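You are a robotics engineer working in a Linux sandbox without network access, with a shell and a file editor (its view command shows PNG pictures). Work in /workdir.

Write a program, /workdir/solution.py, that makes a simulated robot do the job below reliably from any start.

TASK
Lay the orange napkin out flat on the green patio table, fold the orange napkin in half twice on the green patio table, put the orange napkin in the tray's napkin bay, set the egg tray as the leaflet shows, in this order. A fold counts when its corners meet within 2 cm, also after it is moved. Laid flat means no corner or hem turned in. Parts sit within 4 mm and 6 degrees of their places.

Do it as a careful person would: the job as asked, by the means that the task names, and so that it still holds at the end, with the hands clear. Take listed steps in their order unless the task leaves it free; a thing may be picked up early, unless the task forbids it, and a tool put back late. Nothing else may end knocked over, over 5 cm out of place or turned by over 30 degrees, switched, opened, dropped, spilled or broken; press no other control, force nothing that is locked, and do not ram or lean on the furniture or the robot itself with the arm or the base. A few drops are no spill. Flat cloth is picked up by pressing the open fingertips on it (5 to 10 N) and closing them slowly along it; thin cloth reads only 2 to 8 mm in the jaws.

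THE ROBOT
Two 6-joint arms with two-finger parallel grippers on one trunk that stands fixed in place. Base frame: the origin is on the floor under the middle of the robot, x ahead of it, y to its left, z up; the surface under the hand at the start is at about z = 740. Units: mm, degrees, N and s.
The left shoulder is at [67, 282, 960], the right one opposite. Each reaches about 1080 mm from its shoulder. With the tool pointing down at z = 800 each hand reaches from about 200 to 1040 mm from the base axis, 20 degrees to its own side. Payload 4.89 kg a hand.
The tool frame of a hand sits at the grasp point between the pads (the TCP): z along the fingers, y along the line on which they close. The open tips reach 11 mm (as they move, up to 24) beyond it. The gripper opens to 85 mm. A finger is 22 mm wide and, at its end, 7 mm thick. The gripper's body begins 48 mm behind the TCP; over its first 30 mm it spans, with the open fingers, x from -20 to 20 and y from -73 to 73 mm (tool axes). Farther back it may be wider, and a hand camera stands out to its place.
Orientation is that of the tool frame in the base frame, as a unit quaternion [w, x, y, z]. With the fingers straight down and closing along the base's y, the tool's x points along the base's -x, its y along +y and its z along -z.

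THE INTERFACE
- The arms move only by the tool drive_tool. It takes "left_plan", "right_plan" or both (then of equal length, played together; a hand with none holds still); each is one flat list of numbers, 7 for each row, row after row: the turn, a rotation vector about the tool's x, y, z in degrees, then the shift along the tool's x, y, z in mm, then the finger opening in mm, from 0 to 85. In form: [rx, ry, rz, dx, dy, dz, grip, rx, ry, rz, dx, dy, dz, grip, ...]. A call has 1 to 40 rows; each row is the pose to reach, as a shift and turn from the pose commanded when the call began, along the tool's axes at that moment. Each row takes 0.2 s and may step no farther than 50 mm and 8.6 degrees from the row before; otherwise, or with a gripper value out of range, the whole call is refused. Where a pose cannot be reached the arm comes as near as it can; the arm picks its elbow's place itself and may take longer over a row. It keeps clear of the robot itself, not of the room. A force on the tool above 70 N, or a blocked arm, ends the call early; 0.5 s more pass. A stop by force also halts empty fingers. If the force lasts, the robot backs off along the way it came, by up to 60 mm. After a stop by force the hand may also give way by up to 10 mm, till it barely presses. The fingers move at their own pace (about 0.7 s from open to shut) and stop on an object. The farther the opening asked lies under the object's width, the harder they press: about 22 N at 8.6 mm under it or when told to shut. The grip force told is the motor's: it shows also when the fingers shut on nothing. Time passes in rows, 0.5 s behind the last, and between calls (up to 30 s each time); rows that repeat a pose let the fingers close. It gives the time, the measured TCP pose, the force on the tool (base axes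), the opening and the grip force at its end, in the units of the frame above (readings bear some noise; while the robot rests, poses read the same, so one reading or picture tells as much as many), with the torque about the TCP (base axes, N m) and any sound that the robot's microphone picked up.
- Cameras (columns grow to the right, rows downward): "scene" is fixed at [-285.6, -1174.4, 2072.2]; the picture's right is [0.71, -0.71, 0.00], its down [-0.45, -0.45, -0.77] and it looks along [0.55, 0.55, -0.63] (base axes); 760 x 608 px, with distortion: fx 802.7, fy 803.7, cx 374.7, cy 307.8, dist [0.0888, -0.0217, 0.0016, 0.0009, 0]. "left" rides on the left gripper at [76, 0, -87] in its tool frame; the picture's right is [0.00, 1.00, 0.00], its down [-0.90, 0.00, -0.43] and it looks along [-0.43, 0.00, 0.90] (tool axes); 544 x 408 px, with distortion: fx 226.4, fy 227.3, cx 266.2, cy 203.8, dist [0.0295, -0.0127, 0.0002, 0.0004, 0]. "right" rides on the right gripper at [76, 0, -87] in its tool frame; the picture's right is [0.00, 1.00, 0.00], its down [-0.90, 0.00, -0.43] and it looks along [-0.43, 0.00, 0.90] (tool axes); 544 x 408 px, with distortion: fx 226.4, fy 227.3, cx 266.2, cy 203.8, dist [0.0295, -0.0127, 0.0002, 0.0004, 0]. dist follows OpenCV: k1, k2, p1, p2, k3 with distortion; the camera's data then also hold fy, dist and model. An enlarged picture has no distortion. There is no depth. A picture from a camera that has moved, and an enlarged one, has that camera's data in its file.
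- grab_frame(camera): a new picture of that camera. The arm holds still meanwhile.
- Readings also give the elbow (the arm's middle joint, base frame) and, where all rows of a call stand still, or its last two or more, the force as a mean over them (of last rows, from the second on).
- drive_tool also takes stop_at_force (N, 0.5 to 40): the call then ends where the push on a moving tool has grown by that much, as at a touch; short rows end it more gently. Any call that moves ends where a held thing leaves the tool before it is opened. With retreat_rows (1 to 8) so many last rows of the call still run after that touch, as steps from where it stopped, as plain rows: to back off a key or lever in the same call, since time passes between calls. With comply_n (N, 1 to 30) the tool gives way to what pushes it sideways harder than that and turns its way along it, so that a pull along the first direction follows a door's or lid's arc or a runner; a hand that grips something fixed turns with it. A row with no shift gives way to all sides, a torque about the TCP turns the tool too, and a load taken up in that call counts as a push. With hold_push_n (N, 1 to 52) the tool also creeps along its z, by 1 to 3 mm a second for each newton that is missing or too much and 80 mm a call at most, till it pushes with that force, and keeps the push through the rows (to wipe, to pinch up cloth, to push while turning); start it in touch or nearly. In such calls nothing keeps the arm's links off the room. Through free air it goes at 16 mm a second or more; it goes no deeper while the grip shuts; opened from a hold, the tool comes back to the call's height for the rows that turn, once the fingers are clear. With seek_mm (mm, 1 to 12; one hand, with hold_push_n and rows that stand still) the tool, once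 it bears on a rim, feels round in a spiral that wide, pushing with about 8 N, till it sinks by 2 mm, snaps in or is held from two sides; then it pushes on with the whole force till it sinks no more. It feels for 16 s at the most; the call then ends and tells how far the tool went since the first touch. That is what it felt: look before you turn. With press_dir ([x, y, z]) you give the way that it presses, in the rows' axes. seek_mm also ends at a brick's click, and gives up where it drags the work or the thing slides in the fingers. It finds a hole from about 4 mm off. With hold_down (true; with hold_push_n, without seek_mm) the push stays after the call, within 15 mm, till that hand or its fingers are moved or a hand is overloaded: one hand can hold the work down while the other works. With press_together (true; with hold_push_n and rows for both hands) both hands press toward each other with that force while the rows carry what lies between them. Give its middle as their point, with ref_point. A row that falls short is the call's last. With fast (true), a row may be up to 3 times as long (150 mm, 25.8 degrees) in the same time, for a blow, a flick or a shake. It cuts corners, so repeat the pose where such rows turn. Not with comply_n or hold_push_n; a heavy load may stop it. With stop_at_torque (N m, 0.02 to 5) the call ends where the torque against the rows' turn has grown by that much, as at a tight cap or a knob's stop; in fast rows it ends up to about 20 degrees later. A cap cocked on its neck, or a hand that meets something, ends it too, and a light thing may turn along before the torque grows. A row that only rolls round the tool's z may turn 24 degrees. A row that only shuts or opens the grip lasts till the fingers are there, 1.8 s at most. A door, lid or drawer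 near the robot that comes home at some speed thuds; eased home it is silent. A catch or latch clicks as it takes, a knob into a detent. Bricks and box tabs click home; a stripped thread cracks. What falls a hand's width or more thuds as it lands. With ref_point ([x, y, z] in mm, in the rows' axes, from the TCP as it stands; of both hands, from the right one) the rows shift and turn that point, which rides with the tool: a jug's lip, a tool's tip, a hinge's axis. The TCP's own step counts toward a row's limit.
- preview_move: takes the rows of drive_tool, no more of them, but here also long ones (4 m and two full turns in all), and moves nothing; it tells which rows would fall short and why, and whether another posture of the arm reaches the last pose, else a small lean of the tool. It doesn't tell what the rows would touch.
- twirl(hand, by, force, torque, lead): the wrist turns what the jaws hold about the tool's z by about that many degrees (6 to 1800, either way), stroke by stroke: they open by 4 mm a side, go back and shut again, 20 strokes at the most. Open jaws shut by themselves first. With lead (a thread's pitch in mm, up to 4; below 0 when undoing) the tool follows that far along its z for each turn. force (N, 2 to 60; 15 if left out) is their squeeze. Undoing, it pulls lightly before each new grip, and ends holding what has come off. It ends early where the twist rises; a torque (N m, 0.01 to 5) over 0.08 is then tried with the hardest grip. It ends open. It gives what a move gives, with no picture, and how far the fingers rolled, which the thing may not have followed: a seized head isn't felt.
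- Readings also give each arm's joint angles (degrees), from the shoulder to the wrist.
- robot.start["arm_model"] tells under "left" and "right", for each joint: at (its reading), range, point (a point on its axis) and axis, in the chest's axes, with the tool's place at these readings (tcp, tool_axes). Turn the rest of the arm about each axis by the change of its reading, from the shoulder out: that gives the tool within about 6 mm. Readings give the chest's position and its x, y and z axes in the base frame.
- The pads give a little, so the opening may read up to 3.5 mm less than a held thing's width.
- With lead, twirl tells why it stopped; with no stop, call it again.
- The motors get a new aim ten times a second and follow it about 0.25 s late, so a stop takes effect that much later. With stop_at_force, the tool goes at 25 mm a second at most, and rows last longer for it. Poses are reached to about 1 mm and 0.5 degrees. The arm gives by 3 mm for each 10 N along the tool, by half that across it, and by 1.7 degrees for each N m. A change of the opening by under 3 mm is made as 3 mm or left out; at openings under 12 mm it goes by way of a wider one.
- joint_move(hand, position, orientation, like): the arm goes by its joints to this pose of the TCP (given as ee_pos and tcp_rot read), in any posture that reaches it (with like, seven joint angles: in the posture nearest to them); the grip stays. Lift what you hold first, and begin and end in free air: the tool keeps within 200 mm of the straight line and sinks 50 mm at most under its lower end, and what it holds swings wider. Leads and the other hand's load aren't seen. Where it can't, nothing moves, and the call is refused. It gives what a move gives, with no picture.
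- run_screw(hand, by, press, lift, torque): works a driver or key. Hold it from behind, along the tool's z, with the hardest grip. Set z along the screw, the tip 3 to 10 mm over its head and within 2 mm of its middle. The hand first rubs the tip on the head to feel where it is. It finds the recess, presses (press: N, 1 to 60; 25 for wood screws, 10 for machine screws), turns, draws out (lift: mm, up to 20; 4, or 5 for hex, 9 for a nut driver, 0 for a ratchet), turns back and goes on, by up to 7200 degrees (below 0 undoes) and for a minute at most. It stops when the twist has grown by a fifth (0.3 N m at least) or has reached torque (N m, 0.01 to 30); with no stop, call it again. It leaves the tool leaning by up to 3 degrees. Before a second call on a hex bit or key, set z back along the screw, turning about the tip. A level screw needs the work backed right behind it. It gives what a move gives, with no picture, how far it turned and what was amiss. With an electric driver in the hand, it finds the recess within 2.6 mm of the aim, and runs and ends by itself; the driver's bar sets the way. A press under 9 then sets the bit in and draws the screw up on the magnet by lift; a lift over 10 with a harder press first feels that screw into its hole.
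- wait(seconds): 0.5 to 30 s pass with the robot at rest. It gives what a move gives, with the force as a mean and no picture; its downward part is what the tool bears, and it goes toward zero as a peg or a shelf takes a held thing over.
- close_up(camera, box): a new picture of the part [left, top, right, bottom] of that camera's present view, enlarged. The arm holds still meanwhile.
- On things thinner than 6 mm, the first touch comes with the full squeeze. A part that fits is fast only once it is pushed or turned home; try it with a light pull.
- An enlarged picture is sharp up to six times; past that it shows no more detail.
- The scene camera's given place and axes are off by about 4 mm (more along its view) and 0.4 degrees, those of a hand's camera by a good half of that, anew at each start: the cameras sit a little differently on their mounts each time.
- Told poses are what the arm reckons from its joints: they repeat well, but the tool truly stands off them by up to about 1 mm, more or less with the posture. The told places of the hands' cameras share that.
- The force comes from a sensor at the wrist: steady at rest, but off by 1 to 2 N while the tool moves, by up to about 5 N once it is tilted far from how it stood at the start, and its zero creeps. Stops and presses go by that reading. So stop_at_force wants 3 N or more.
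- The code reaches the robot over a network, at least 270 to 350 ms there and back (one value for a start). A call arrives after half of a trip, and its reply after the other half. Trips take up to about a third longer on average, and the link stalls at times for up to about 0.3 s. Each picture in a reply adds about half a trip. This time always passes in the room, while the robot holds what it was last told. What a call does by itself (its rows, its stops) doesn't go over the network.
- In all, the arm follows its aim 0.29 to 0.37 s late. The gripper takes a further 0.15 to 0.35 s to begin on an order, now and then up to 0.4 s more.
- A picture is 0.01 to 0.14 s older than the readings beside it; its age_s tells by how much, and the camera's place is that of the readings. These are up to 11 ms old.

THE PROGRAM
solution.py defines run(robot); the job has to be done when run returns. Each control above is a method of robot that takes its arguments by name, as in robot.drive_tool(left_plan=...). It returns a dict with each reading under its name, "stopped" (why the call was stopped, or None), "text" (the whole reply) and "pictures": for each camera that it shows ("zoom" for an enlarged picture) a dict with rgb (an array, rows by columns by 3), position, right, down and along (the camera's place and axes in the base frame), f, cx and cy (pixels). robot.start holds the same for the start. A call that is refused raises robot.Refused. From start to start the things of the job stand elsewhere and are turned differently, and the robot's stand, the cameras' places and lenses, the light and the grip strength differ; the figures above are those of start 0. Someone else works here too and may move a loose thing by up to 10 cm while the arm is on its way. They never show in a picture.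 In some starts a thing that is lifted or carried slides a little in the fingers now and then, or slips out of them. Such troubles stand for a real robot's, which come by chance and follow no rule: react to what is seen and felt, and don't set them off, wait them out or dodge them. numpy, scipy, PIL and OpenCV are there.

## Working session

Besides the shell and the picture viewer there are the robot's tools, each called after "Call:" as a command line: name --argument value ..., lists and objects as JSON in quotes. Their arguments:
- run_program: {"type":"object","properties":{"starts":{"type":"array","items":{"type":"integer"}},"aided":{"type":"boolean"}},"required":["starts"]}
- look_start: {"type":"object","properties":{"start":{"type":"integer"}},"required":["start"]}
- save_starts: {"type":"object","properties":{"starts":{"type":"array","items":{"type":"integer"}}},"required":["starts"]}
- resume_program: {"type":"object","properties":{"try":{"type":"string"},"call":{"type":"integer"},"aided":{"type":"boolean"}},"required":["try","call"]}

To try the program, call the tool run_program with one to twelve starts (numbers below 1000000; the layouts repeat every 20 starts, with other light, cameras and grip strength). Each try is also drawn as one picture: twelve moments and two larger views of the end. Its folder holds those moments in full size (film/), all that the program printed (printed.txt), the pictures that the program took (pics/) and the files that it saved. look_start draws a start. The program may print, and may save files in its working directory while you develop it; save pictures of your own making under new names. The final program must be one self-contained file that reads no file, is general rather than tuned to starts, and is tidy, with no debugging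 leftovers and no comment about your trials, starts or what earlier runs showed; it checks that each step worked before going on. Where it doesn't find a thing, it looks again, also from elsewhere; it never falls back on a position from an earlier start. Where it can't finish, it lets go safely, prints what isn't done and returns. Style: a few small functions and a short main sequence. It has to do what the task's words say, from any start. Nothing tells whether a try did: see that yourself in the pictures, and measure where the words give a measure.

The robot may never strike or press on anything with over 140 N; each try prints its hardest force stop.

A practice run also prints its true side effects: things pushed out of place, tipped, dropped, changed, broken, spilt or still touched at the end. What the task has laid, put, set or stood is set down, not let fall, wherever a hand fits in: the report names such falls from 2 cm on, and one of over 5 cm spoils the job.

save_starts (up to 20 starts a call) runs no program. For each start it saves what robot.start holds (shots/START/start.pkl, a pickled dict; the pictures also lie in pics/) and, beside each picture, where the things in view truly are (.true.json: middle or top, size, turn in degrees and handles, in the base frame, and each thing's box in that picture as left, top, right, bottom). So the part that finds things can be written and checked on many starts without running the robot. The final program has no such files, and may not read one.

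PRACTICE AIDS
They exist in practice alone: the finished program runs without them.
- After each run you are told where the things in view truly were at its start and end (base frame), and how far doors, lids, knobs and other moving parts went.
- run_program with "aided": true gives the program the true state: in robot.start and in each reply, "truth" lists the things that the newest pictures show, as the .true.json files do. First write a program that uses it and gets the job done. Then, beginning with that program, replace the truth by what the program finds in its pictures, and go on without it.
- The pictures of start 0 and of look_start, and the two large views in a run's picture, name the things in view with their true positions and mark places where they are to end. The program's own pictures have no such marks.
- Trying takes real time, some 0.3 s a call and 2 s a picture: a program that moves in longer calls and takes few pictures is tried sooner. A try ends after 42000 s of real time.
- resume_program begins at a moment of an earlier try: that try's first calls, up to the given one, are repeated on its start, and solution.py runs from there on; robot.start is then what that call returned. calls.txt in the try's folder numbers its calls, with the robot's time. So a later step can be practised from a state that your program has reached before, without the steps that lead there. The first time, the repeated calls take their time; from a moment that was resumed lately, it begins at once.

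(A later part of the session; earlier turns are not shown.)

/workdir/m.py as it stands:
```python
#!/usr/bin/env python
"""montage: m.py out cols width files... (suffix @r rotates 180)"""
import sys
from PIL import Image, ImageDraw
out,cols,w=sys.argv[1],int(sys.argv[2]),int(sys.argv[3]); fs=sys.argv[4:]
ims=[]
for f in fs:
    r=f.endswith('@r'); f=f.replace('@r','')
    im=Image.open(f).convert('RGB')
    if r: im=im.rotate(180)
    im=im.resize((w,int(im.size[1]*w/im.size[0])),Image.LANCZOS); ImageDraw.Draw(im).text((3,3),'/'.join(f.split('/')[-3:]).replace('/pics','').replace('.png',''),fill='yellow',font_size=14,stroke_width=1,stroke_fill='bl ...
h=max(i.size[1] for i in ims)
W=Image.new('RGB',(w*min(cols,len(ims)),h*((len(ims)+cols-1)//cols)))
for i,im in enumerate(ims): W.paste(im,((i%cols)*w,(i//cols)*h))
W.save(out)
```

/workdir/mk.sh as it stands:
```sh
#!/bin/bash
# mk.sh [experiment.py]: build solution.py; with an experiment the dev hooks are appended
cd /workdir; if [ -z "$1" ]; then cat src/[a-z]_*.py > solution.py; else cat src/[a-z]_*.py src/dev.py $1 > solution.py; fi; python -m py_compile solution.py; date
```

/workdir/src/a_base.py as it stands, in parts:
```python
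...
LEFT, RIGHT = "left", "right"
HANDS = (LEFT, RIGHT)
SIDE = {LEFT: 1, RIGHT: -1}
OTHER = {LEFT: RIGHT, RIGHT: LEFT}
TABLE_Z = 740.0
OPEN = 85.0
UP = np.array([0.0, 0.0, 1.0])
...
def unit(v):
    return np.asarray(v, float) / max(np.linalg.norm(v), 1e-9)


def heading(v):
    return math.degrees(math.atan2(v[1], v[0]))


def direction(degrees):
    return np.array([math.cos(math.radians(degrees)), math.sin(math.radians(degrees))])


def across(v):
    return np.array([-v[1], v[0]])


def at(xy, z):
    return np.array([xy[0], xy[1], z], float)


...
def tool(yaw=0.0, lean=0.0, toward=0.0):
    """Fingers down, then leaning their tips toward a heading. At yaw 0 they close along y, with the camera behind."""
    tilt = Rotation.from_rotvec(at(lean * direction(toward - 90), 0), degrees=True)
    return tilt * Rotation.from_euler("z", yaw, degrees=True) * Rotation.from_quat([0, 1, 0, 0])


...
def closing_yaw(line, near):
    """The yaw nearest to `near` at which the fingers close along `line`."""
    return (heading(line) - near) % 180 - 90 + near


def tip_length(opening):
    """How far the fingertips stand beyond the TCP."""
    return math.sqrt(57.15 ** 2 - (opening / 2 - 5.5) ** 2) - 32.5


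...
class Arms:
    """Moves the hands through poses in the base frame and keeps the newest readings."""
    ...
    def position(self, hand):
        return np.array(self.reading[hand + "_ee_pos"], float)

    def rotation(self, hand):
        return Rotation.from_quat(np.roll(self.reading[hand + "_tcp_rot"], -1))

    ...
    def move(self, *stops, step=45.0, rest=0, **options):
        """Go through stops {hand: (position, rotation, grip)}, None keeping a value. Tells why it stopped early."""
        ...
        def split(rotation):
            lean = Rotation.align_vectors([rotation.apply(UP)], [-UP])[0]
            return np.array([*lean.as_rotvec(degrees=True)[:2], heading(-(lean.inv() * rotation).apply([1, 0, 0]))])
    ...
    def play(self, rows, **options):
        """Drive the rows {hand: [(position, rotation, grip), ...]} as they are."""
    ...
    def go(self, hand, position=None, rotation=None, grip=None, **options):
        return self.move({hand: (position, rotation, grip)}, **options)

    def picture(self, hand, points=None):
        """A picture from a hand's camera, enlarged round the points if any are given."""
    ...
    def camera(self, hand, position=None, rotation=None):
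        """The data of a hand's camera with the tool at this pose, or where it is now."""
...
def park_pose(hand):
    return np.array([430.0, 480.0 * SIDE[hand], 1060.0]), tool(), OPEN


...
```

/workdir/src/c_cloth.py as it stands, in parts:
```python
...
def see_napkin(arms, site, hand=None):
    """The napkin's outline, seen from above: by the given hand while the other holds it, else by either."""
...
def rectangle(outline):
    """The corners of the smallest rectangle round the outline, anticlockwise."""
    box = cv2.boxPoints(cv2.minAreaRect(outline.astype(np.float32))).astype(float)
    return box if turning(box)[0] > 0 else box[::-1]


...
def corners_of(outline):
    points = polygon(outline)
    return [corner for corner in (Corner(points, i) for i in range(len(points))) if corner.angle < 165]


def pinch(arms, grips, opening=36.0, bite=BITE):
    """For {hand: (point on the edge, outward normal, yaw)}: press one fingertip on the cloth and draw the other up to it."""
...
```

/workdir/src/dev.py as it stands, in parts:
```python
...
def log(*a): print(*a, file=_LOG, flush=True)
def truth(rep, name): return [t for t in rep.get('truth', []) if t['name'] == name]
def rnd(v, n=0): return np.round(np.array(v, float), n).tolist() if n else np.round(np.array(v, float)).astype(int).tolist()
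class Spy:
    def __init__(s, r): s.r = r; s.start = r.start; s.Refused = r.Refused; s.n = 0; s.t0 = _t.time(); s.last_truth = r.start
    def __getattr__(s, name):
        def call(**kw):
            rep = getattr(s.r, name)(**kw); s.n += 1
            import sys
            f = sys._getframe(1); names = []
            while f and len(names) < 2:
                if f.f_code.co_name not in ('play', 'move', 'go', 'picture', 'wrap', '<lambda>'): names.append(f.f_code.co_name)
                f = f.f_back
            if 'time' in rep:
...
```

View /workdir/start0/pics/000_scene.png

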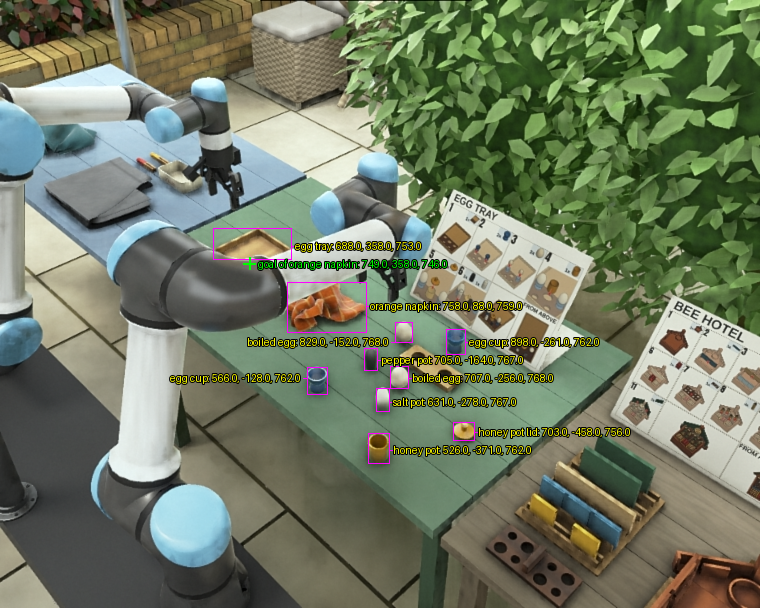

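```bash
cd /workdir && ls runs/007_start19 runs/007_start19/pics runs/007_start19/film; cat runs/007_start19/log.txt | cut -c1-260; nproc; free -g; python - <<'E'
import json
print(json.dumps(json.load(open('shots/0/pics/000_scene.true.json')))[:6000])
E
```

```text
runs/007_start19:
calls.txt
film
film.png
log.txt
pics
printed.txt
solution.py
v002.pkl
v010.pkl
v019.pkl
v028.pkl
v038.pkl

runs/007_start19/film:
00_0s.png
01_12s.png
02_20s.png
03_35s.png
04_43s.png
05_58s.png
06_64s.png
07_79s.png
08_86s.png
09_100s.png
10_109s.png
11_117s.png

runs/007_start19/pics:
000_left.json
000_left.png
000_right.json
000_right.png
000_scene.json
000_scene.png
002_zoom.json
002_zoom.png
014_zoom.json
014_zoom.png
027_zoom.json
027_zoom.png
040_zoom.json
040_zoom.png
054_zoom.json
054_zoom.png
#1 see_napkin t=2.3 r=5 L[649.4, -5.5, 1161.4] F[0.3, -0.1, 0.3] w85.1 g0.0 R[429.9, -479.9, 1060.4] F[0.2, 0.6, -0.4] w85.1 g0.0 
#2 see_napkin close_up [[576, 34, 741], [526, -36, 741], [689, -49, 741], [653, 80, 749]] 0.2 811.0
area 0.228 [(517, -46, 97), (568, -65, 108), (683, -89, 101), (696, -47, 129), (679, 72, 100), (661, 81, 125), (596, 91, 125), (583, 91, 110), (525, 26, 116), (520, -4, 127)]
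#3 take_corner t=6.5 r=15 L[429.6, 480.2, 1060.5] F[-0.3, -0.4, 0.4] w85.1 g0.2 
#4 pinch t=10.4 r=36 R[523.4, -42.5, 769.9] F[0.0, 0.0, 0.1] w35.6 g0.0 
#5 pinch t=12.2 r=64 R[524.0, -42.6, 765.3] F[0.0, -0.2, 1.9] w35.6 g0.2 STOP stopped in row 4 (right hand): touch
#6 pinch t=15.0 r=104 R[539.8, -33.7, 766.2] F[-1.6, -0.6, 7.0] w2.3 g4.8 
#7 lay_tail t=19.8 r=174 R[499.6, 15.4, 1201.3] F[-0.8, -0.5, -0.7] w2.3 g4.9 
#8 lay_tail t=26.2 r=257 R[498.6, -284.7, 850.3] F[-0.6, -0.3, -0.2] w2.3 g4.8 
#9 see_napkin t=30.4 r=333 L[608.6, 65.7, 1161.3] F[0.3, -0.1, 0.2] w85.1 g0.1 
#10 see_napkin close_up [[492, -53, 741], [496, -271, 830], [498, -36, 741], [504, 60, 746]] 0.36 841.0
area 0.448 [(506, 60, 92), (423, -62, 122), (465, -315, 95), (525, -315, 105), (621, -22, 109)]
tail [506, 60] 92 [125, 94] 0 345
#11 pinch t=34.9 r=409 L[564.8, 11.2, 770.5] F[-0.2, 0.0, 0.4] w36.0 g0.1 
#12 pinch t=36.6 r=436 L[564.9, 11.9, 764.3] F[-0.3, 0.0, 1.4] w36.4 g1.0 STOP stopped in row 4 (left hand): touch
#13 pinch t=39.4 r=483 L[555.6, -2.1, 765.3] F[1.1, 1.1, 6.4] w2.3 g3.0 
#14 lay_across t=42.8 r=535 L[485.5, 159.0, 1087.0] F[-0.2, -1.5, -0.3] w2.3 g3.9 R[485.0, -165.2, 1090.4] F[0.0, -0.8, -0.5] w2.3 g4.8 
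#15 lay_across t=45.8 r=582 L[485.4, 160.0, 1089.6] F[0.2, -1.8, -0.7] w2.3 g3.3 R[485.7, -202.3, 1089.9] F[0.1, -0.1, -0.6] w2.3 g4.8 
#16 lay_across t=52.4 r=679 L[655.1, 160.7, 773.4] F[-0.4, -1.6, 0.2] w2.3 g3.0 R[655.5, -188.3, 772.0] F[-0.8, -0.4, 0.3] w2.3 g5.2 
#17 slide_off t=55.3 r=720 L[694.3, 160.6, 872.8] F[0.0, -1.3, -0.9] w30.4 g0.0 
#18 see_napkin t=58.1 r=759 L[608.9, 65.2, 1161.5] F[-0.3, -0.1, 0.0] w85.1 g0.0 
#19 see_napkin close_up [[566, 71, 741], [653, -177, 750], [420, -36, 741], [611, 194, 760]] 0.6 774.0
area 0.669 [(673, -189, 87), (688, -179, 117), (587, 188, 126), (422, -36, 87), (648, -184, 92)]
neighbour [422, -36] 87 [278, 270] 1 279
#20 pinch t=61.9 r=807 L[438.4, -37.5, 770.5] F[-0.2, -0.5, 0.7] w35.6 g0.0 
#21 pinch t=63.7 r=823 L[439.0, -38.3, 764.4] F[-0.6, -0.3, 1.6] w36.0 g0.5 STOP stopped in row 4 (left hand): touch
#22 pinch t=66.5 r=849 L[448.9, -23.0, 765.4] F[-0.6, -2.4, 7.3] w2.0 g21.2 
#23 lay_across t=70.6 r=886 L[485.1, 136.0, 1087.2] F[0.0, -0.3, -0.5] w2.0 g20.6 R[484.8, -106.6, 1089.6] F[-0.2, -1.1, -0.7] w2.3 g4.7 
#24 lay_across t=72.7 r=900 L[485.4, 154.4, 1090.8] F[-0.1, -2.5, -0.3] w2.0 g20.8 R[485.1, -124.4, 1090.3] F[-1.0, 2.2, -0.5] w2.3 g4.3 
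#25 lay_across t=79.4 r=961 L[687.0, 148.6, 772.0] F[-0.3, -0.5, 0.4] w2.0 g20.4 R[686.2, -118.2, 772.8] F[-0.8, 0.0, 0.8] w2.3 g5.2 
#26 slide_off t=82.4 r=995 L[726.3, 148.5, 872.5] F[-0.1, -0.3, 0.0] w30.1 g0.1 R[725.0, -118.2, 872.8] F[-0.5, -0.1, -0.7] w30.4 g0.0 
#27 see_napkin t=86.2 r=1004 L[648.0, -5.2, 1161.5] F[0.0, -0.3, -0.2] w85.1 g0.1 R[430.3, -481.0, 1057.0] F[0.4, 0.2, -1.1] w84.8 g0.0 
#28 see_napkin close_up [[394, -143, 745], [692, -105, 755], [696, 165, 752], [399, 169, 741]] 0.96 755.0
area 1.074 [(394, -141, 89), (709, -119, 111), (704, 167, 92), (403, 171, 91)]
#29 pinch t=91.0 r=1018 L[411.0, 153.9, 770.1] F[0.3, 0.2, 0.5] w36.4 g0.0 R[402.2, -127.3, 770.0] F[0.5, 0.2, -0.2] w36.4 g0.0 
#30 pinch t=92.7 r=1035 L[410.4, 154.9, 764.3] F[-0.3, -0.6, 1.2] w36.4 g0.1 STOP stopped in row 4 (left hand): touch
#31 pinch t=94.4 r=1051 R[402.2, -127.0, 764.6] F[0.3, 0.0, 1.0] w36.4 g0.0 STOP stopped in row 4 (right hand): touch
#32 pinch t=97.3 r=1091 L[428.1, 154.6, 765.2] F[-2.5, 0.1, 8.2] w2.3 g5.5 R[419.9, -126.1, 765.6] F[-0.9, 0.6, 5.3] w2.0 g21.2 
#33 lay_across t=100.3 r=1138 L[487.3, 137.8, 1086.6] F[-0.2, -0.2, -0.4] w2.3 g5.7 R[487.2, -108.5, 1086.8] F[0.2, -0.4, -0.7] w2.0 g20.5 
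#34 lay_across t=102.3 r=1171 L[485.1, 155.6, 1089.9] F[0.2, -0.8, 0.1] w2.3 g5.7 R[485.2, -126.0, 1090.2] F[0.9, 0.9, -0.6] w2.0 g19.9 
#35 lay_across t=109.0 r=1275 L[684.3, 149.0, 771.6] F[-0.1, 0.3, 0.6] w2.3 g5.4 R[686.3, -119.3, 773.2] F[-0.3, 0.0, -0.5] w2.0 g21.0 
#36 slide_off t=112.1 r=1300 L[723.6, 148.8, 871.8] F[-0.4, 0.0, 0.1] w30.4 g0.0 R[725.6, -119.3, 873.2] F[0.3, 0.2, -0.7] w30.1 g0.0 
#37 see_napkin t=115.9 r=1309 L[649.5, -4.3, 1161.5] F[0.3, -0.2, 0.1] w85.1 g0.1 R[430.0, -479.9, 1059.2] F[0.2, 0.2, -0.6] w85.1 g0.0 
#38 see_napkin close_up [[699, -137, 754], [397, -137, 741], [396, 178, 741], [690, 165, 754]] 0.96 754.0
area 1.078 [(401, -136, 91), (703, -135, 89), (699, 169, 93), (397, 179, 87)]
FLAT
2
               total        used        free      shared  buff/cache   available
Mem:               3           0           3           0           0           3
Swap:              0           0           0
{"time_s": 0.0, "things": [{"name": "orange napkin", "centre": [758.0, 88.0, 759.0], "corners": [[822.0, 161.0, 741.0], [687.0, 131.0, 741.0], [662.0, 52.0, 741.0], [841.0, -4.0, 746.0]], "top_z": 800.0, "own_corners": [[736.0, 119.0, 741.0], [662.0, 52.0, 741.0], [827.0, 41.0, 743.0], [822.0, 161.0, 741.0]], "lies_open": 0.24, "box": [287, 282, 366, 332]}, {"name": "green patio table", "top": [830.0, 20.0, 740.0], "size": [1190.0, 710.0], "yaw": -90.0}, {"name": "tray's napkin bay", "top": [749.0, 358.0, 746.0], "size": [206.0, 206.0], "yaw": -90.0}, {"name": "egg cup", "centre": [898.0, -261.0, 762.0], "size": [46.0, 46.0, 44.0], "yaw": 42.0, "tilt": 0, "foot_top_z": [740.0, 784.0], "box": [446, 329, 465, 354]}, {"name": "boiled egg", "centre": [829.0, -152.0, 768.0], "size": [43.0, 43.0, 56.0], "yaw": 159.0, "tilt": 0, "foot_top_z": [740.0, 796.0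], "box": [395, 322, 412, 342]}, {"name": "egg cup", "centre": [566.0, -128.0, 762.0], "size": [46.0, 46.0, 44.0], "yaw": 35.0, "tilt": 0, "foot_top_z": [740.0, 784.0], "box": [307, 367, 327, 394]}, {"name": "boiled egg", "centre": [707.0, -256.0, 768.0], "size": [43.0, 43.0, 56.0], "yaw": -109.0, "tilt": 0, "foot_top_z": [740.0, 796.0], "box": [390, 366, 408, 388]}, {"name": "salt pot", "centre": [631.0, -278.0, 767.0], "size": [30.0, 30.0, 54.0], "yaw": 36.0, "tilt": 0, "foot_top_z": [740.0, 794.0], "box": [376, 388, 389, 411]}, {"name": "pepper pot", "centre": [705.0, -164.0, 767.0], "size": [30.0, 30.0, 54.0], "yaw": -84.0, "tilt": 0, "foot_top_z": [740.0, 794.0], "box": [364, 348, 377, 370]}, {"name": "honey pot", "centre": [526.0, -371.0, 762.0], "size": [44.0, 44.0, 44.0], "yaw": -28.0, "tilt": 0, "foot_top_z": [740.0, 784.0], "box": [368, 433, 389, 463]}, {"name": "honey pot lid", "centre": [703.0, -458.0, 756.0], "size": [46.0, 46.0, 32.0], "yaw": -135.0, "tilt": 0, "foot_top_z": [740.0, 772.0], "box": [453, 422, 474, 440]}, {"name": "egg tray", "centre": [688.0, 358.0, 753.0], "size": [224.0, 346.0, 26.0], "yaw": -90.0, "tilt": 0, "foot_top_z": [740.0, 766.0], "box": [213, 228, 291, 259]}]}
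```

```bash
cd /workdir && ./m.py v/a.png 2 700 runs/007_start19/pics/054_zoom.png@r runs/007_start19/film/11_117s.png && python - <<'E'
import json
for s in range(20):
    t=json.load(open(f'shots/{s}/pics/000_scene.true.json'))['things']
    T=[x for x in t if 'table' in x['name']][0]['top']
    print(s,T[:2],' '.join(f"{x['name'].split()[-1 if x['name'] in ('egg cup','boiled egg','honey pot lid') else 0][:3]}({x['centre'][0]-T[0]:.0f},{x['centre'][1]-T[1]:.0f})" for x in t if 'centre' in x and 'tray' not in x['name']))
E
grep -n "slide_off\|lay_across" runs/007_start13/log.txt runs/007_start10/log.txt | cut -c1-150 | tail -22
```

```text
0 [830.0, 20.0] ora(-72,68) cup(68,-281) egg(-1,-172) cup(-264,-148) egg(-123,-276) sal(-199,-298) pep(-125,-184) hon(-304,-391) lid(-127,-478)
1 [730.0, -80.0] ora(-36,-1) cup(-197,-148) egg(-274,-355) cup(7,-467) egg(54,-283) sal(-66,-181) pep(-285,-273) hon(49,-82) lid(-142,-355) lea(214,-259)
2 [680.0, 120.0] ora(-92,15) cup(12,-182) egg(-220,-150) cup(-157,-369) egg(-144,-160) sal(-313,-336) pep(-173,-304) hon(-71,-470) lid(-302,-94) lea(206,-311)
3 [780.0, 20.0] ora(-113,7) cup(-4,-179) egg(-193,-231) cup(-44,-442) egg(-301,-59) sal(-149,-338) pep(-114,-502) hon(-231,-422) lid(-79,-196) div(-195,-733) lea(184,-239)
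4 [830.0, 70.0] ora(-94,33) cup(-39,-439) egg(-302,-65) cup(-249,-157) egg(-214,-348) sal(-138,-496) pep(-169,-150) hon(-27,-152) lid(-299,-320)
5 [780.0, 20.0] ora(-134,-16) cup(-287,-525) egg(-176,-164) cup(-203,-518) egg(-70,-473) sal(-283,-86) pep(44,-169) hon(-152,-419) lid(-160,-296) lea(198,-348)
6 [880.0, -80.0] ora(-46,66) cup(-176,-250) egg(-71,-147) cup(-275,-190) egg(-27,-433) sal(-302,-471) pep(43,-109) hon(-113,-447) lid(-179,-157) div(-195,-733)
7 [780.0, 120.0] ora(-71,18) cup(-192,-318) egg(-135,-216) cup(-156,-170) egg(-248,-189) sal(-205,-389) pep(-277,-405) hon(-148,-453) lid(-13,-430) lea(177,-349) div(-195,-733)
8 [780.0, 120.0] ora(-78,-14) cup(-143,-540) egg(-207,-364) cup(-197,-249) egg(-169,-162) sal(-281,-143) pep(-301,-250) hon(-269,-416) lid(51,-422)
9 [830.0, 70.0] ora(-28,35) cup(-235,-239) egg(-87,-209) cup(-11,-410) egg(-268,-313) sal(-248,-147) pep(37,-281) hon(-67,-495) lid(-138,-345)
10 [830.0, 120.0] ora(-93,68) cup(-167,-392) egg(-113,-247) cup(-2,-161) egg(-261,-156) sal(-130,-181) pep(-244,-256) hon(88,-207) lid(-228,-519)
11 [680.0, 70.0] ora(-66,75) cup(-280,-509) egg(-54,-151) cup(-128,-473) egg(-84,-332) sal(-284,-388) pep(-35,-415) hon(-246,-291) lid(43,-511) lea(194,-182) div(-195,-733) roo(-45,-780) roo(5,-780)
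12 [830.0, 70.0] ora(-122,53) cup(53,-318) egg(-137,-532) cup(46,-165) egg(-71,-146) sal(-220,-141) pep(-173,-366) hon(-248,-347) lid(5,-435)
13 [730.0, -80.0] ora(-111,43) cup(-2,-500) egg(63,-232) cup(52,-413) egg(-86,-317) sal(-42,-141) pep(-221,-511) hon(-179,-363) lid(-87,-403) lea(215,-269)
14 [830.0, 20.0] ora(-93,54) cup(-107,-155) egg(22,-198) cup(-276,-454) egg(-89,-329) sal(-242,-176) pep(-110,-258) hon(-282,-323) lid(-205,-245)
15 [780.0, -30.0] ora(-114,16) cup(-84,-420) egg(-294,-280) cup(-279,-204) egg(38,-193) sal(-220,-548) pep(-311,-75) hon(-222,-433) lid(50,-328)
16 [730.0, 70.0] ora(-133,40) cup(-96,-147) egg(-87,-268) cup(-113,-497) egg(30,-356) sal(39,-95) pep(-163,-283) hon(-10,-458) lid(-156,-366) lea(210,-266)
17 [780.0, 120.0] ora(-144,33) cup(-154,-225) egg(41,-176) cup(-132,-404) egg(-117,-150) sal(-209,-413) pep(51,-285) hon(-262,-204) lid(-168,-314) lea(214,-330)
18 [680.0, 70.0] ora(-49,6) cup(-169,-533) egg(-83,-234) cup(-159,-140) egg(-240,-367) sal(-251,-297) pep(-270,-153) hon(-29,-474) lid(-149,-342) lea(192,-296)
19 [730.0, -30.0] ora(-132,34) cup(-260,-154) egg(-33,-148) cup(-129,-284) egg(24,-495) sal(-206,-285) pep(-125,-195) hon(54,-303) lid(-280,-338) lea(211,-187)
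runs/007_start13/log.txt:34:#28 lay_across t=86.0 r=961 L[655.4, 108.0, 773.3] F[-1.6, 1.9, -0.8] w1.7 g35.3 R[655.0, -239.7, 771.3] F[-1.0, 0.3, -0.3
runs/007_start13/log.txt:35:#29 slide_off t=89.1 r=1007 R[694.1, -240.1, 870.9] F[-0.6, 0.2, -0.9] w29.9 g0.0 
runs/007_start13/log.txt:43:#35 lay_across t=104.4 r=1261 L[484.2, 86.3, 1089.5] F[-1.4, 2.5, -1.0] w1.7 g35.0 R[483.9, -155.6, 1087.6] F[0.7, 0.0, -0
runs/007_start13/log.txt:44:#36 lay_across t=106.5 r=1293 L[485.6, 100.9, 1090.6] F[-2.2, 1.3, -1.2] w1.7 g35.3 R[484.3, -170.1, 1089.3] F[0.3, 0.2, -
runs/007_start13/log.txt:45:#37 lay_across t=113.3 r=1393 L[686.1, 97.5, 773.7] F[-2.5, 0.8, 5.6] w1.7 g35.1 R[684.1, -167.6, 771.6] F[0.3, 0.2, 0.5] 
runs/007_start13/log.txt:46:#38 slide_off t=117.2 r=1423 L[724.6, 97.6, 871.9] F[-0.7, 1.9, -1.6] w29.6 g0.0 R[723.9, -167.4, 871.3] F[0.2, 0.1, 0.1] 
runs/007_start13/log.txt:54:#45 lay_across t=135.3 r=1530 L[485.2, 88.5, 1087.4] F[0.3, 0.4, -0.2] w2.0 g11.6 R[484.9, -158.0, 1087.5] F[0.5, 0.1, -0.
runs/007_start13/log.txt:55:#46 lay_across t=137.3 r=1553 L[485.2, 105.4, 1090.0] F[-0.2, 0.2, 0.4] w2.0 g11.7 R[485.2, -176.2, 1090.0] F[0.6, 0.3, -0
runs/007_start13/log.txt:56:#47 lay_across t=143.9 r=1642 L[686.6, 99.1, 773.1] F[0.0, 0.4, 1.4] w2.0 g11.6 R[685.9, -168.9, 772.0] F[0.3, -0.1, 0.2] 
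runs/007_start13/log.txt:57:#48 slide_off t=147.0 r=1667 L[726.1, 98.8, 873.3] F[0.4, 0.4, 0.8] w29.9 g0.1 R[725.6, -169.2, 872.2] F[0.3, 0.2, -0.3] w
runs/007_start10/log.txt:17:#14 lay_across t=38.6 r=502 L[584.8, 310.0, 1089.7] F[0.3, 0.0, -1.3] w2.0 g17.4 R[585.1, -15.9, 1086.1] F[0.8, 0.9, -0.7]
runs/007_start10/log.txt:18:#15 lay_across t=41.6 r=546 L[584.8, 310.1, 1089.6] F[0.2, -0.4, -1.3] w2.0 g16.2 R[585.1, -51.7, 1090.0] F[0.9, 0.8, -0.2
runs/007_start10/log.txt:19:#16 lay_across t=48.0 r=641 L[752.6, 308.5, 771.1] F[0.2, -0.1, -0.4] w2.0 g16.5 R[755.2, -39.8, 771.8] F[0.7, 0.4, -0.5] 
runs/007_start10/log.txt:20:#17 slide_off t=50.9 r=681 R[795.1, -40.3, 872.0] F[0.7, 0.2, -0.5] w30.0 g0.1 
runs/007_start10/log.txt:28:#23 lay_across t=66.0 r=859 L[585.1, 286.6, 1090.1] F[0.4, -0.6, -1.2] w2.0 g16.9 R[584.7, 45.5, 1087.3] F[-0.4, 0.2, -0.4
runs/007_start10/log.txt:29:#24 lay_across t=68.2 r=879 L[585.3, 304.6, 1089.7] F[0.3, -0.5, -0.6] w2.0 g16.6 R[585.3, 25.0, 1089.6] F[-0.2, 0.6, -0.2
runs/007_start10/log.txt:30:#25 lay_across t=74.9 r=933 L[785.2, 298.5, 772.8] F[0.3, -0.3, -0.6] w2.0 g16.7 R[784.6, 31.4, 771.4] F[-0.6, 0.3, 0.1] w
runs/007_start10/log.txt:31:#26 slide_off t=77.9 r=952 L[825.4, 299.3, 872.3] F[0.0, -0.4, -0.7] w30.0 g0.0 R[823.4, 31.6, 872.2] F[0.2, 0.3, -0.4] w3
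runs/007_start10/log.txt:47:#40 lay_across t=114.7 r=1202 L[584.8, 288.7, 1086.9] F[0.6, -0.3, -0.3] w2.0 g22.1 R[586.1, 41.4, 1086.2] F[-0.4, 0.2, -0
runs/007_start10/log.txt:48:#41 lay_across t=116.7 r=1224 L[585.0, 305.3, 1090.9] F[0.3, -0.6, 0.1] w2.0 g22.7 R[584.8, 23.6, 1090.4] F[-0.2, 0.6, -0.
runs/007_start10/log.txt:49:#42 lay_across t=123.5 r=1331 L[784.2, 301.0, 770.9] F[0.2, -0.3, 0.1] w2.0 g22.6 R[786.5, 30.2, 772.9] F[-0.5, 0.5, 0.1] 
runs/007_start10/log.txt:50:#43 slide_off t=126.4 r=1352 L[823.8, 301.0, 871.4] F[0.6, -0.2, -0.3] w30.0 g0.1 R[825.7, 29.5, 873.0] F[-0.3, 0.6, -0.4]
```

View /workdir/v/a.png

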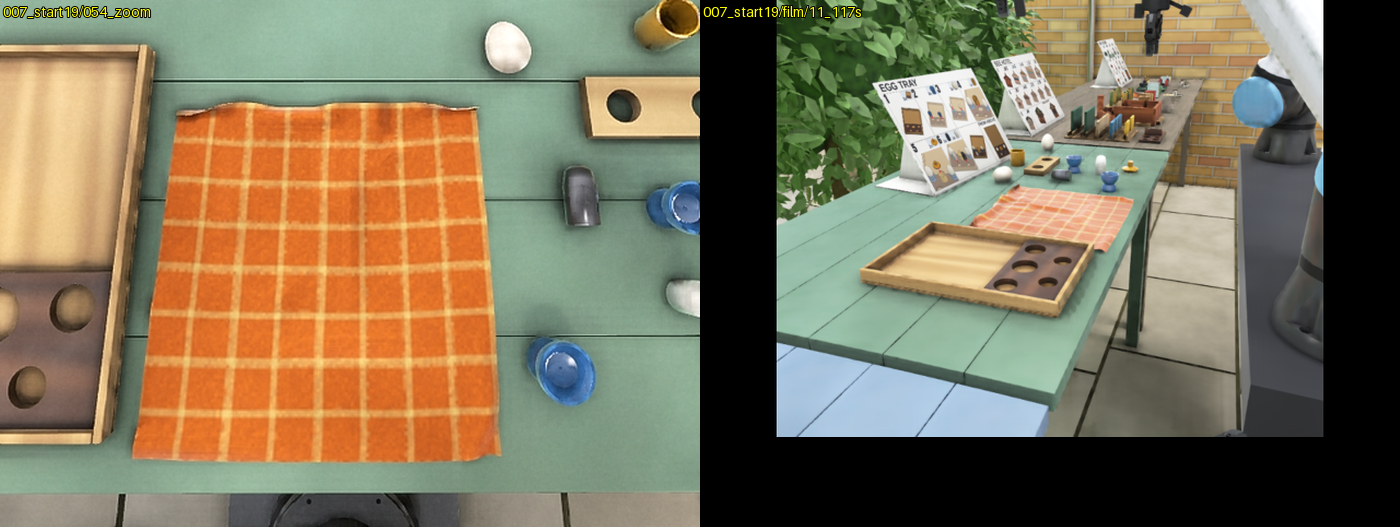

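```bash
cd /workdir && python - <<'E'
s=open('src/dev.py').read()
s=s.replace("""    def __init__(s, r): s.r = r; s.start = r.start; s.Refused = r.Refused; s.n = 0; s.t0 = _t.time(); s.last_truth = r.start
""","""    def __init__(s, r):
        s.r = r; s.start = dict(r.start); s.Refused = r.Refused; s.n = 0; s.t0 = _t.time(); s.last_truth = r.start
        if 'left_ee_pos' not in s.start: s.start.update({k: v for k, v in s.wait(seconds=0.5).items() if k != 'pictures'})
        if not all(c in (s.start.get('pictures') or {}) for c in ('left', 'right', 'scene')):
            pics = {}
            for c in ('left', 'right', 'scene'):
                rep = s.grab_frame(camera=c); pics[c] = rep['pictures'][c]
            s.start['pictures'] = pics; s.start['truth'] = rep.get('truth', [])
""")
open('src/dev.py','w').write(s)
E
cat > e5.py <<'E'
ROUNDS=4
NAPKIN=315.0
class Site:
    def __init__(s,T): s.T=T; s.front=T[0]-355; s.lane=T[1]+45
    def on_tray(s,xy,m): return (np.abs(xy-(s.T[:2]+[-142,338]))<np.array([173+m,112+m])).all(-1)
_no=napkin_outline
def napkin_outline(v,s):
    o=_no(v,s)
    if o is not None: log('area',round(cv2.contourArea(o.astype(np.float32))/NAPKIN**2,3),[(*rnd(c.point),round(c.angle)) for c in corners_of(o) if c.angle<130], 'rect', rnd(rectangle(o)))
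    return o
def rub(arms, grips, first, last, bite, push=7):
    def over(hand, width, z):
        point, normal, yaw = grips[hand]
        return at(point - (bite - width / 2) * normal, z), tool(yaw), width
    floor = TABLE_Z + tip_length(first)
    arms.move({h: over(h, first, floor + 100) for h in grips}, {h: over(h, first, floor + 9) for h in grips})
    for hand in grips:
        arms.go(hand, *over(hand, first, floor - 6), step=4, stop_at_force=3.5)
    widths = [*np.linspace(first, last, 9)[1:], last]
    arms.play({h: [over(h, w, arms.position(h)[2]) for w in widths] for h in grips}, hold_push_n=push)
def lift(arms,hands): arms.move({h:(arms.position(h)+90*UP,None,None) for h in hands})
def by_tip(tip, rotation, grip=None): return tip - tip_length(0)*rotation.apply(UP), rotation, grip
def fold(arms, grips, length, lean, b=20, low=9):
    if not pinch(arms, grips): log('pinch failed'); return
    stops=[]
    r=length/2-b
    start={h:arms.position(h)[:2] for h in grips}
    for a in np.linspace(0,180,13)[1:]:
        s={}
        for h,(p,n,yaw) in grips.items():
            mid=p-length/2*n
            xy=mid+r*math.cos(math.radians(a))*n
            tri=r*(1-abs(math.cos(math.radians(a)))); ell=r*math.sin(math.radians(a))
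            z=TABLE_Z+low+0.45*tri+0.45*ell
            s[h]=by_tip(at(xy,z),tool(yaw,lean*min(1,max(0,(a-45)/105)),heading(n)))
        stops.append(s)
    arms.move(*stops,step=18,rest=1)
    arms.move({h:(None,None,12) for h in grips})
    arms.move({h:(arms.position(h)+at(-35*grips[h][1],12),None,None) for h in grips},{h:(arms.position(h)+at(-45*grips[h][1],100),tool(grips[h][2]),None) for h in grips},step=15)
def side_look(arms,hand,pt):
    arms.move({hand:(at(pt+[-130,110*SIDE[hand]],860),tool(-40*SIDE[hand],25,-40*SIDE[hand]),OPEN),OTHER[hand]:park_pose(OTHER[hand])})
    arms.picture(hand)
def far_grips(o,inset):
    box=rectangle(o); far=sorted(box,key=lambda p:-p[0])[:2]; l,r=sorted(far,key=lambda p:-p[1]); along=unit(l-r); n=-across(along)
    L=float(np.ptp(box@n))
    return {h:(c-SIDE[h]*inset*along,n,closing_yaw(n,-90*SIDE[h])) for h,c in ((LEFT,l),(RIGHT,r))},L
def run(robot):
    robot=Spy(robot); arms=Arms(robot); arms.camera(LEFT)
    T=np.array(truth(robot.start,'green patio table')[0]['top']); site=Site(T)
    held={h:arms.position(h)[:2] for h in HANDS}
    arms.move({h:(arms.position(h)-4*UP,None,None) for h in HANDS},{h:(None,None,16) for h in HANDS}); lift(arms,HANDS)
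    o=see_napkin(arms,site)
    n=direction(0)
    rub(arms,{h:(held[h],n,-90*SIDE[h]) for h in HANDS},0,50,16); lift(arms,HANDS)
    o=see_napkin(arms,site)
    g,L=far_grips(o,15); log('L',L)
    fold(arms,g,L,40)
    o=see_napkin(arms,site)
    side_look(arms,LEFT,o.mean(0))
    box=rectangle(o); lf=sorted(box,key=lambda p:-p[1])[:2]; a,b=sorted(lf,key=lambda p:p[0]); along=unit(b-a); n=across(along); L=float(np.ptp(box@n)); log('L',L)
    arms.go(LEFT,*park_pose(LEFT))
    fold(arms,{RIGHT:(a+0.45*(b-a),n,closing_yaw(n,0))},L,40,low=12)
    o=see_napkin(arms,site)
    side_look(arms,LEFT,o.mean(0))
E
./mk.sh e5.py
```

```text
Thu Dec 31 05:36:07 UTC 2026
```

Call:
resume_program --try "007_start19" --call 35 --aided true

```text
start 19: the program crashed; ended at 111 s after 3 calls; force stops 0; side effects: wj eggs napkin is still touched; picture: runs/008_start19/film.png
truly, at the start (base frame, mm): orange napkin middle [598.0, 4.0, 758.0], its own corners [[576.0, 34.0, 741.0], [526.0, -36.0, 741.0], [689.0, -49.0, 741.0], [653.0, 80.0, 749.0]], 20% lying open; green patio table top [730.0, -30.0, 740.0], turned -90.0 degrees; tray's napkin bay top [649.0, 308.0, 746.0], turned -90.0 degrees; egg cup middle [470.0, -184.0, 762.0], turned -168.0 degrees; boiled egg middle [697.0, -178.0, 768.0], turned 21.0 degrees; egg cup middle [601.0, -314.0, 762.0], turned 21.0 degrees; boiled egg middle [754.0, -525.0, 768.0], turned 169.0 degrees; salt pot middle [524.0, -315.0, 767.0], turned 41.0 degrees; pepper pot middle [605.0, -225.0, 767.0], turned 113.0 degrees; honey pot middle [784.0, -333.0, 762.0], turned -180.0 degrees; honey pot lid middle [450.0, -368.0, 756.0], turned 95.0 degrees; egg tray middle [588.0, 308.0, 753.0], turned -90.0 degrees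; leaflet middle [941.0, -217.0, 873.0], turned -96.0 degrees
truly, at the end (base frame, mm): orange napkin middle [550.0, 16.0, 742.0], its own corners [[685.0, -136.0, 748.0], [397.0, -137.0, 741.0], [396.0, 178.0, 741.0], [684.0, 161.0, 747.0]], 93% lying open; tray's napkin bay top [649.0, 308.0, 746.0], turned -90.0 degrees; egg cup middle [470.0, -184.0, 762.0], turned -168.0 degrees; boiled egg middle [760.0, -167.0, 760.0], turned 162.0 degrees; egg cup middle [601.0, -314.0, 762.0], turned 21.0 degrees; boiled egg middle [754.0, -525.0, 768.0], turned 169.0 degrees; salt pot middle [524.0, -315.0, 767.0], turned 41.0 degrees; pepper pot middle [613.0, -226.0, 755.0], turned 89.0 degrees; honey pot lid middle [450.0, -368.0, 756.0], turned 95.0 degrees; egg tray middle [588.0, 308.0, 753.0], turned -90.0 degrees; leaflet middle [941.0, -217.0, 873.0], turned -96.0 degrees
Traceback (most recent call last):
  File "solution.py", line 560, in run
    T=np.array(truth(robot.start,'green patio table')[0]['top']); site=Site(T)
               ~~~~~~~~~~~~~~~~~~~~~~~~~~~~~~~~~~~~~~^^^
IndexError: list index out of range
```

Call:
resume_program --try "007_start10" --call 42 --aided true

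```text
start 10: the program crashed; ended at 125 s after 3 calls; force stops 0; side effects: wj eggs napkin is still touched; picture: runs/009_start10/film.png
truly, at the start (base frame, mm): orange napkin middle [737.0, 188.0, 760.0], its own corners [[707.0, 221.0, 741.0], [647.0, 138.0, 746.0], [801.0, 136.0, 741.0], [855.0, 250.0, 741.0]], 27% lying open; green patio table top [830.0, 120.0, 740.0], turned -90.0 degrees; tray's napkin bay top [749.0, 458.0, 746.0], turned -90.0 degrees; egg cup middle [663.0, -272.0, 762.0], turned 178.0 degrees; boiled egg middle [717.0, -127.0, 768.0], turned -30.0 degrees; egg cup middle [828.0, -41.0, 762.0], turned -64.0 degrees; boiled egg middle [569.0, -36.0, 768.0], turned -64.0 degrees; salt pot middle [700.0, -61.0, 767.0], turned 33.0 degrees; pepper pot middle [586.0, -136.0, 767.0], turned 97.0 degrees; honey pot middle [918.0, -87.0, 762.0], turned -10.0 degrees; honey pot lid middle [602.0, -399.0, 756.0], turned -1.0 degrees; egg tray middle [688.0, 458.0, 753.0], turned -90.0 degrees
truly, at the end (base frame, mm): orange napkin middle [654.0, 159.0, 742.0], its own corners [[504.0, -6.0, 741.0], [786.0, 16.0, 749.0], [784.0, 315.0, 749.0], [499.0, 309.0, 741.0]], 94% lying open; tray's napkin bay top [749.0, 458.0, 746.0], turned -90.0 degrees; egg cup middle [663.0, -272.0, 762.0], turned 178.0 degrees; boiled egg middle [717.0, -127.0, 768.0], turned -30.0 degrees; egg cup middle [828.0, -41.0, 762.0], turned -64.0 degrees; boiled egg middle [569.0, -36.0, 768.0], turned -64.0 degrees; salt pot middle [702.0, -59.0, 767.0], turned 45.0 degrees; pepper pot middle [586.0, -136.0, 767.0], turned 97.0 degrees; honey pot middle [918.0, -87.0, 762.0], turned -10.0 degrees; honey pot lid middle [602.0, -399.0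, 756.0], turned -1.0 degrees; egg tray middle [688.0, 458.0, 753.0], turned -90.0 degrees; leaflet middle [1072.0, -182.0, 873.0], turned -92.0 degrees
Traceback (most recent call last):
  File "solution.py", line 560, in run
    T=np.array(truth(robot.start,'green patio table')[0]['top']); site=Site(T)
               ~~~~~~~~~~~~~~~~~~~~~~~~~~~~~~~~~~~~~~^^^
IndexError: list index out of range
```

```bash
cd /workdir; ls -lt --time-style=full-iso runs | head -4; for d in $(ls -dt runs/0* | head -2); do echo $d; cut -c1-250 $d/log.txt; done
```

```text
total 92
drwxr-xr-x 4 agent agent 4096 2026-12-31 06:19:41.978447585 +0000 009_start10
drwxr-xr-x 4 agent agent 4096 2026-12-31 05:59:23.902403066 +0000 008_start19
drwxr-xr-x 4 agent agent 4096 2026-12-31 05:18:36.030313598 +0000 007_start0
runs/009_start10
#1 __init__ grab_frame [[504, -6, 741], [786, 16, 749], [784, 315, 749], [499, 309, 741]] 0.94 763.0
#2 __init__ grab_frame [[504, -6, 741], [786, 16, 749], [784, 315, 749], [499, 309, 741]] 0.94 763.0
#3 __init__ grab_frame [[504, -6, 741], [786, 16, 749], [784, 315, 749], [499, 309, 741]] 0.94 763.0
runs/008_start19
#1 __init__ grab_frame [[685, -136, 748], [397, -137, 741], [396, 178, 741], [684, 161, 747]] 0.93 763.0
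#2 __init__ grab_frame [[685, -136, 748], [397, -137, 741], [396, 178, 741], [684, 161, 747]] 0.93 763.0
#3 __init__ grab_frame [[685, -136, 748], [397, -137, 741], [396, 178, 741], [684, 161, 747]] 0.93 763.0
```

```bash
cd /workdir
python - <<'E'
s=open('src/dev.py').read()
if 'def true_T' not in s:
    s+='''def true_T(rep):
    for name, key, off in (('green patio table', 'top', (0, 0)), ('egg tray', 'centre', (-142, 338)), ("tray's napkin bay", 'top', (-81, 338))):
        if truth(rep, name): return np.array([*(np.array(truth(rep, name)[0][key][:2]) - off), 740.0])
'''
s=s.replace("pics = {}\n","pics = {}; tr = []\n").replace("pics[c] = rep['pictures'][c]","pics[c] = rep['pictures'][c]; tr += rep.get('truth') or []").replace("s.start['truth'] = rep.get('truth', [])","s.start['truth'] = tr")
open('src/dev.py','w').write(s)
s=open('e5.py').read()
s=s.replace("T=np.array(truth(robot.start,'green patio table')[0]['top'])","T=true_T(robot.start)")
open('e5.py','w').write(s)
E
./mk.sh e5.py; tail -32 solution.py | head -14; grep -n "true_T" solution.py
```

```text
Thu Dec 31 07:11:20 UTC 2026
            tri=r*(1-abs(math.cos(math.radians(a)))); ell=r*math.sin(math.radians(a))
            z=TABLE_Z+low+0.45*tri+0.45*ell
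            s[h]=by_tip(at(xy,z),tool(yaw,lean*min(1,max(0,(a-45)/105)),heading(n)))
        stops.append(s)
    arms.move(*stops,step=18,rest=1)
    arms.move({h:(None,None,12) for h in grips})
    arms.move({h:(arms.position(h)+at(-35*grips[h][1],12),None,None) for h in grips},{h:(arms.position(h)+at(-45*grips[h][1],100),tool(grips[h][2]),None) for h in grips},step=15)
def side_look(arms,hand,pt):
    arms.move({hand:(at(pt+[-130,110*SIDE[hand]],860),tool(-40*SIDE[hand],25,-40*SIDE[hand]),OPEN),OTHER[hand]:park_pose(OTHER[hand])})
    arms.picture(hand)
def far_grips(o,inset):
    box=rectangle(o); far=sorted(box,key=lambda p:-p[0])[:2]; l,r=sorted(far,key=lambda p:-p[1]); along=unit(l-r); n=-across(along)
    L=float(np.ptp(box@n))
    return {h:(c-SIDE[h]*inset*along,n,closing_yaw(n,-90*SIDE[h])) for h,c in ((LEFT,l),(RIGHT,r))},L
512:def true_T(rep):
563:    T=true_T(robot.start); site=Site(T)
```

Call:
resume_program --try "007_start19" --call 35 --aided true

```text
start 19: the program ran to its end; ended at 186 s after 33 calls; force stops 0; side effects: none; picture: runs/010_start19/film.png
truly, at the start (base frame, mm): orange napkin middle [598.0, 4.0, 758.0], its own corners [[576.0, 34.0, 741.0], [526.0, -36.0, 741.0], [689.0, -49.0, 741.0], [653.0, 80.0, 749.0]], 20% lying open; green patio table top [730.0, -30.0, 740.0], turned -90.0 degrees; tray's napkin bay top [649.0, 308.0, 746.0], turned -90.0 degrees; egg cup middle [470.0, -184.0, 762.0], turned -168.0 degrees; boiled egg middle [697.0, -178.0, 768.0], turned 21.0 degrees; egg cup middle [601.0, -314.0, 762.0], turned 21.0 degrees; boiled egg middle [754.0, -525.0, 768.0], turned 169.0 degrees; salt pot middle [524.0, -315.0, 767.0], turned 41.0 degrees; pepper pot middle [605.0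, -225.0, 767.0], turned 113.0 degrees; honey pot middle [784.0, -333.0, 762.0], turned -180.0 degrees; honey pot lid middle [450.0, -368.0, 756.0], turned 95.0 degrees; egg tray middle [588.0, 308.0, 753.0], turned -90.0 degrees; leaflet middle [941.0, -217.0, 873.0], turned -96.0 degrees
truly, at the end (base frame, mm): orange napkin middle [484.0, 14.0, 742.0], its own corners [[412.0, -141.0, 746.0], [409.0, -144.0, 741.0], [402.0, 171.0, 741.0], [409.0, 167.0, 743.0]], 52% lying open; green patio table top [730.0, -30.0, 740.0], turned -90.0 degrees; tray's napkin bay top [649.0, 308.0, 746.0], turned -90.0 degrees; egg cup middle [470.0, -184.0, 762.0], turned -168.0 degrees; boiled egg middle [760.0, -167.0, 760.0], turned 162.0 degrees; egg cup middle [601.0, -314.0, 762.0], turned 21.0 degrees; boiled egg middle [754.0, -525.0, 768.0], turned 169.0 degrees; salt pot middle [524.0, -315.0, 767.0], turned 41.0 degrees; pepper pot middle [613.0, -226.0, 755.0], turned 89.0 degrees; honey pot middle [784.0, -333.0, 762.0], turned -180.0 degrees; honey pot lid middle [450.0, -368.0, 756.0], turned 95.0 degrees; egg tray middle [588.0, 308.0, 753.0], turned -90.0 degrees; divider board middle [535.0, -763.0, 776.0], turned -90.0 degrees
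```

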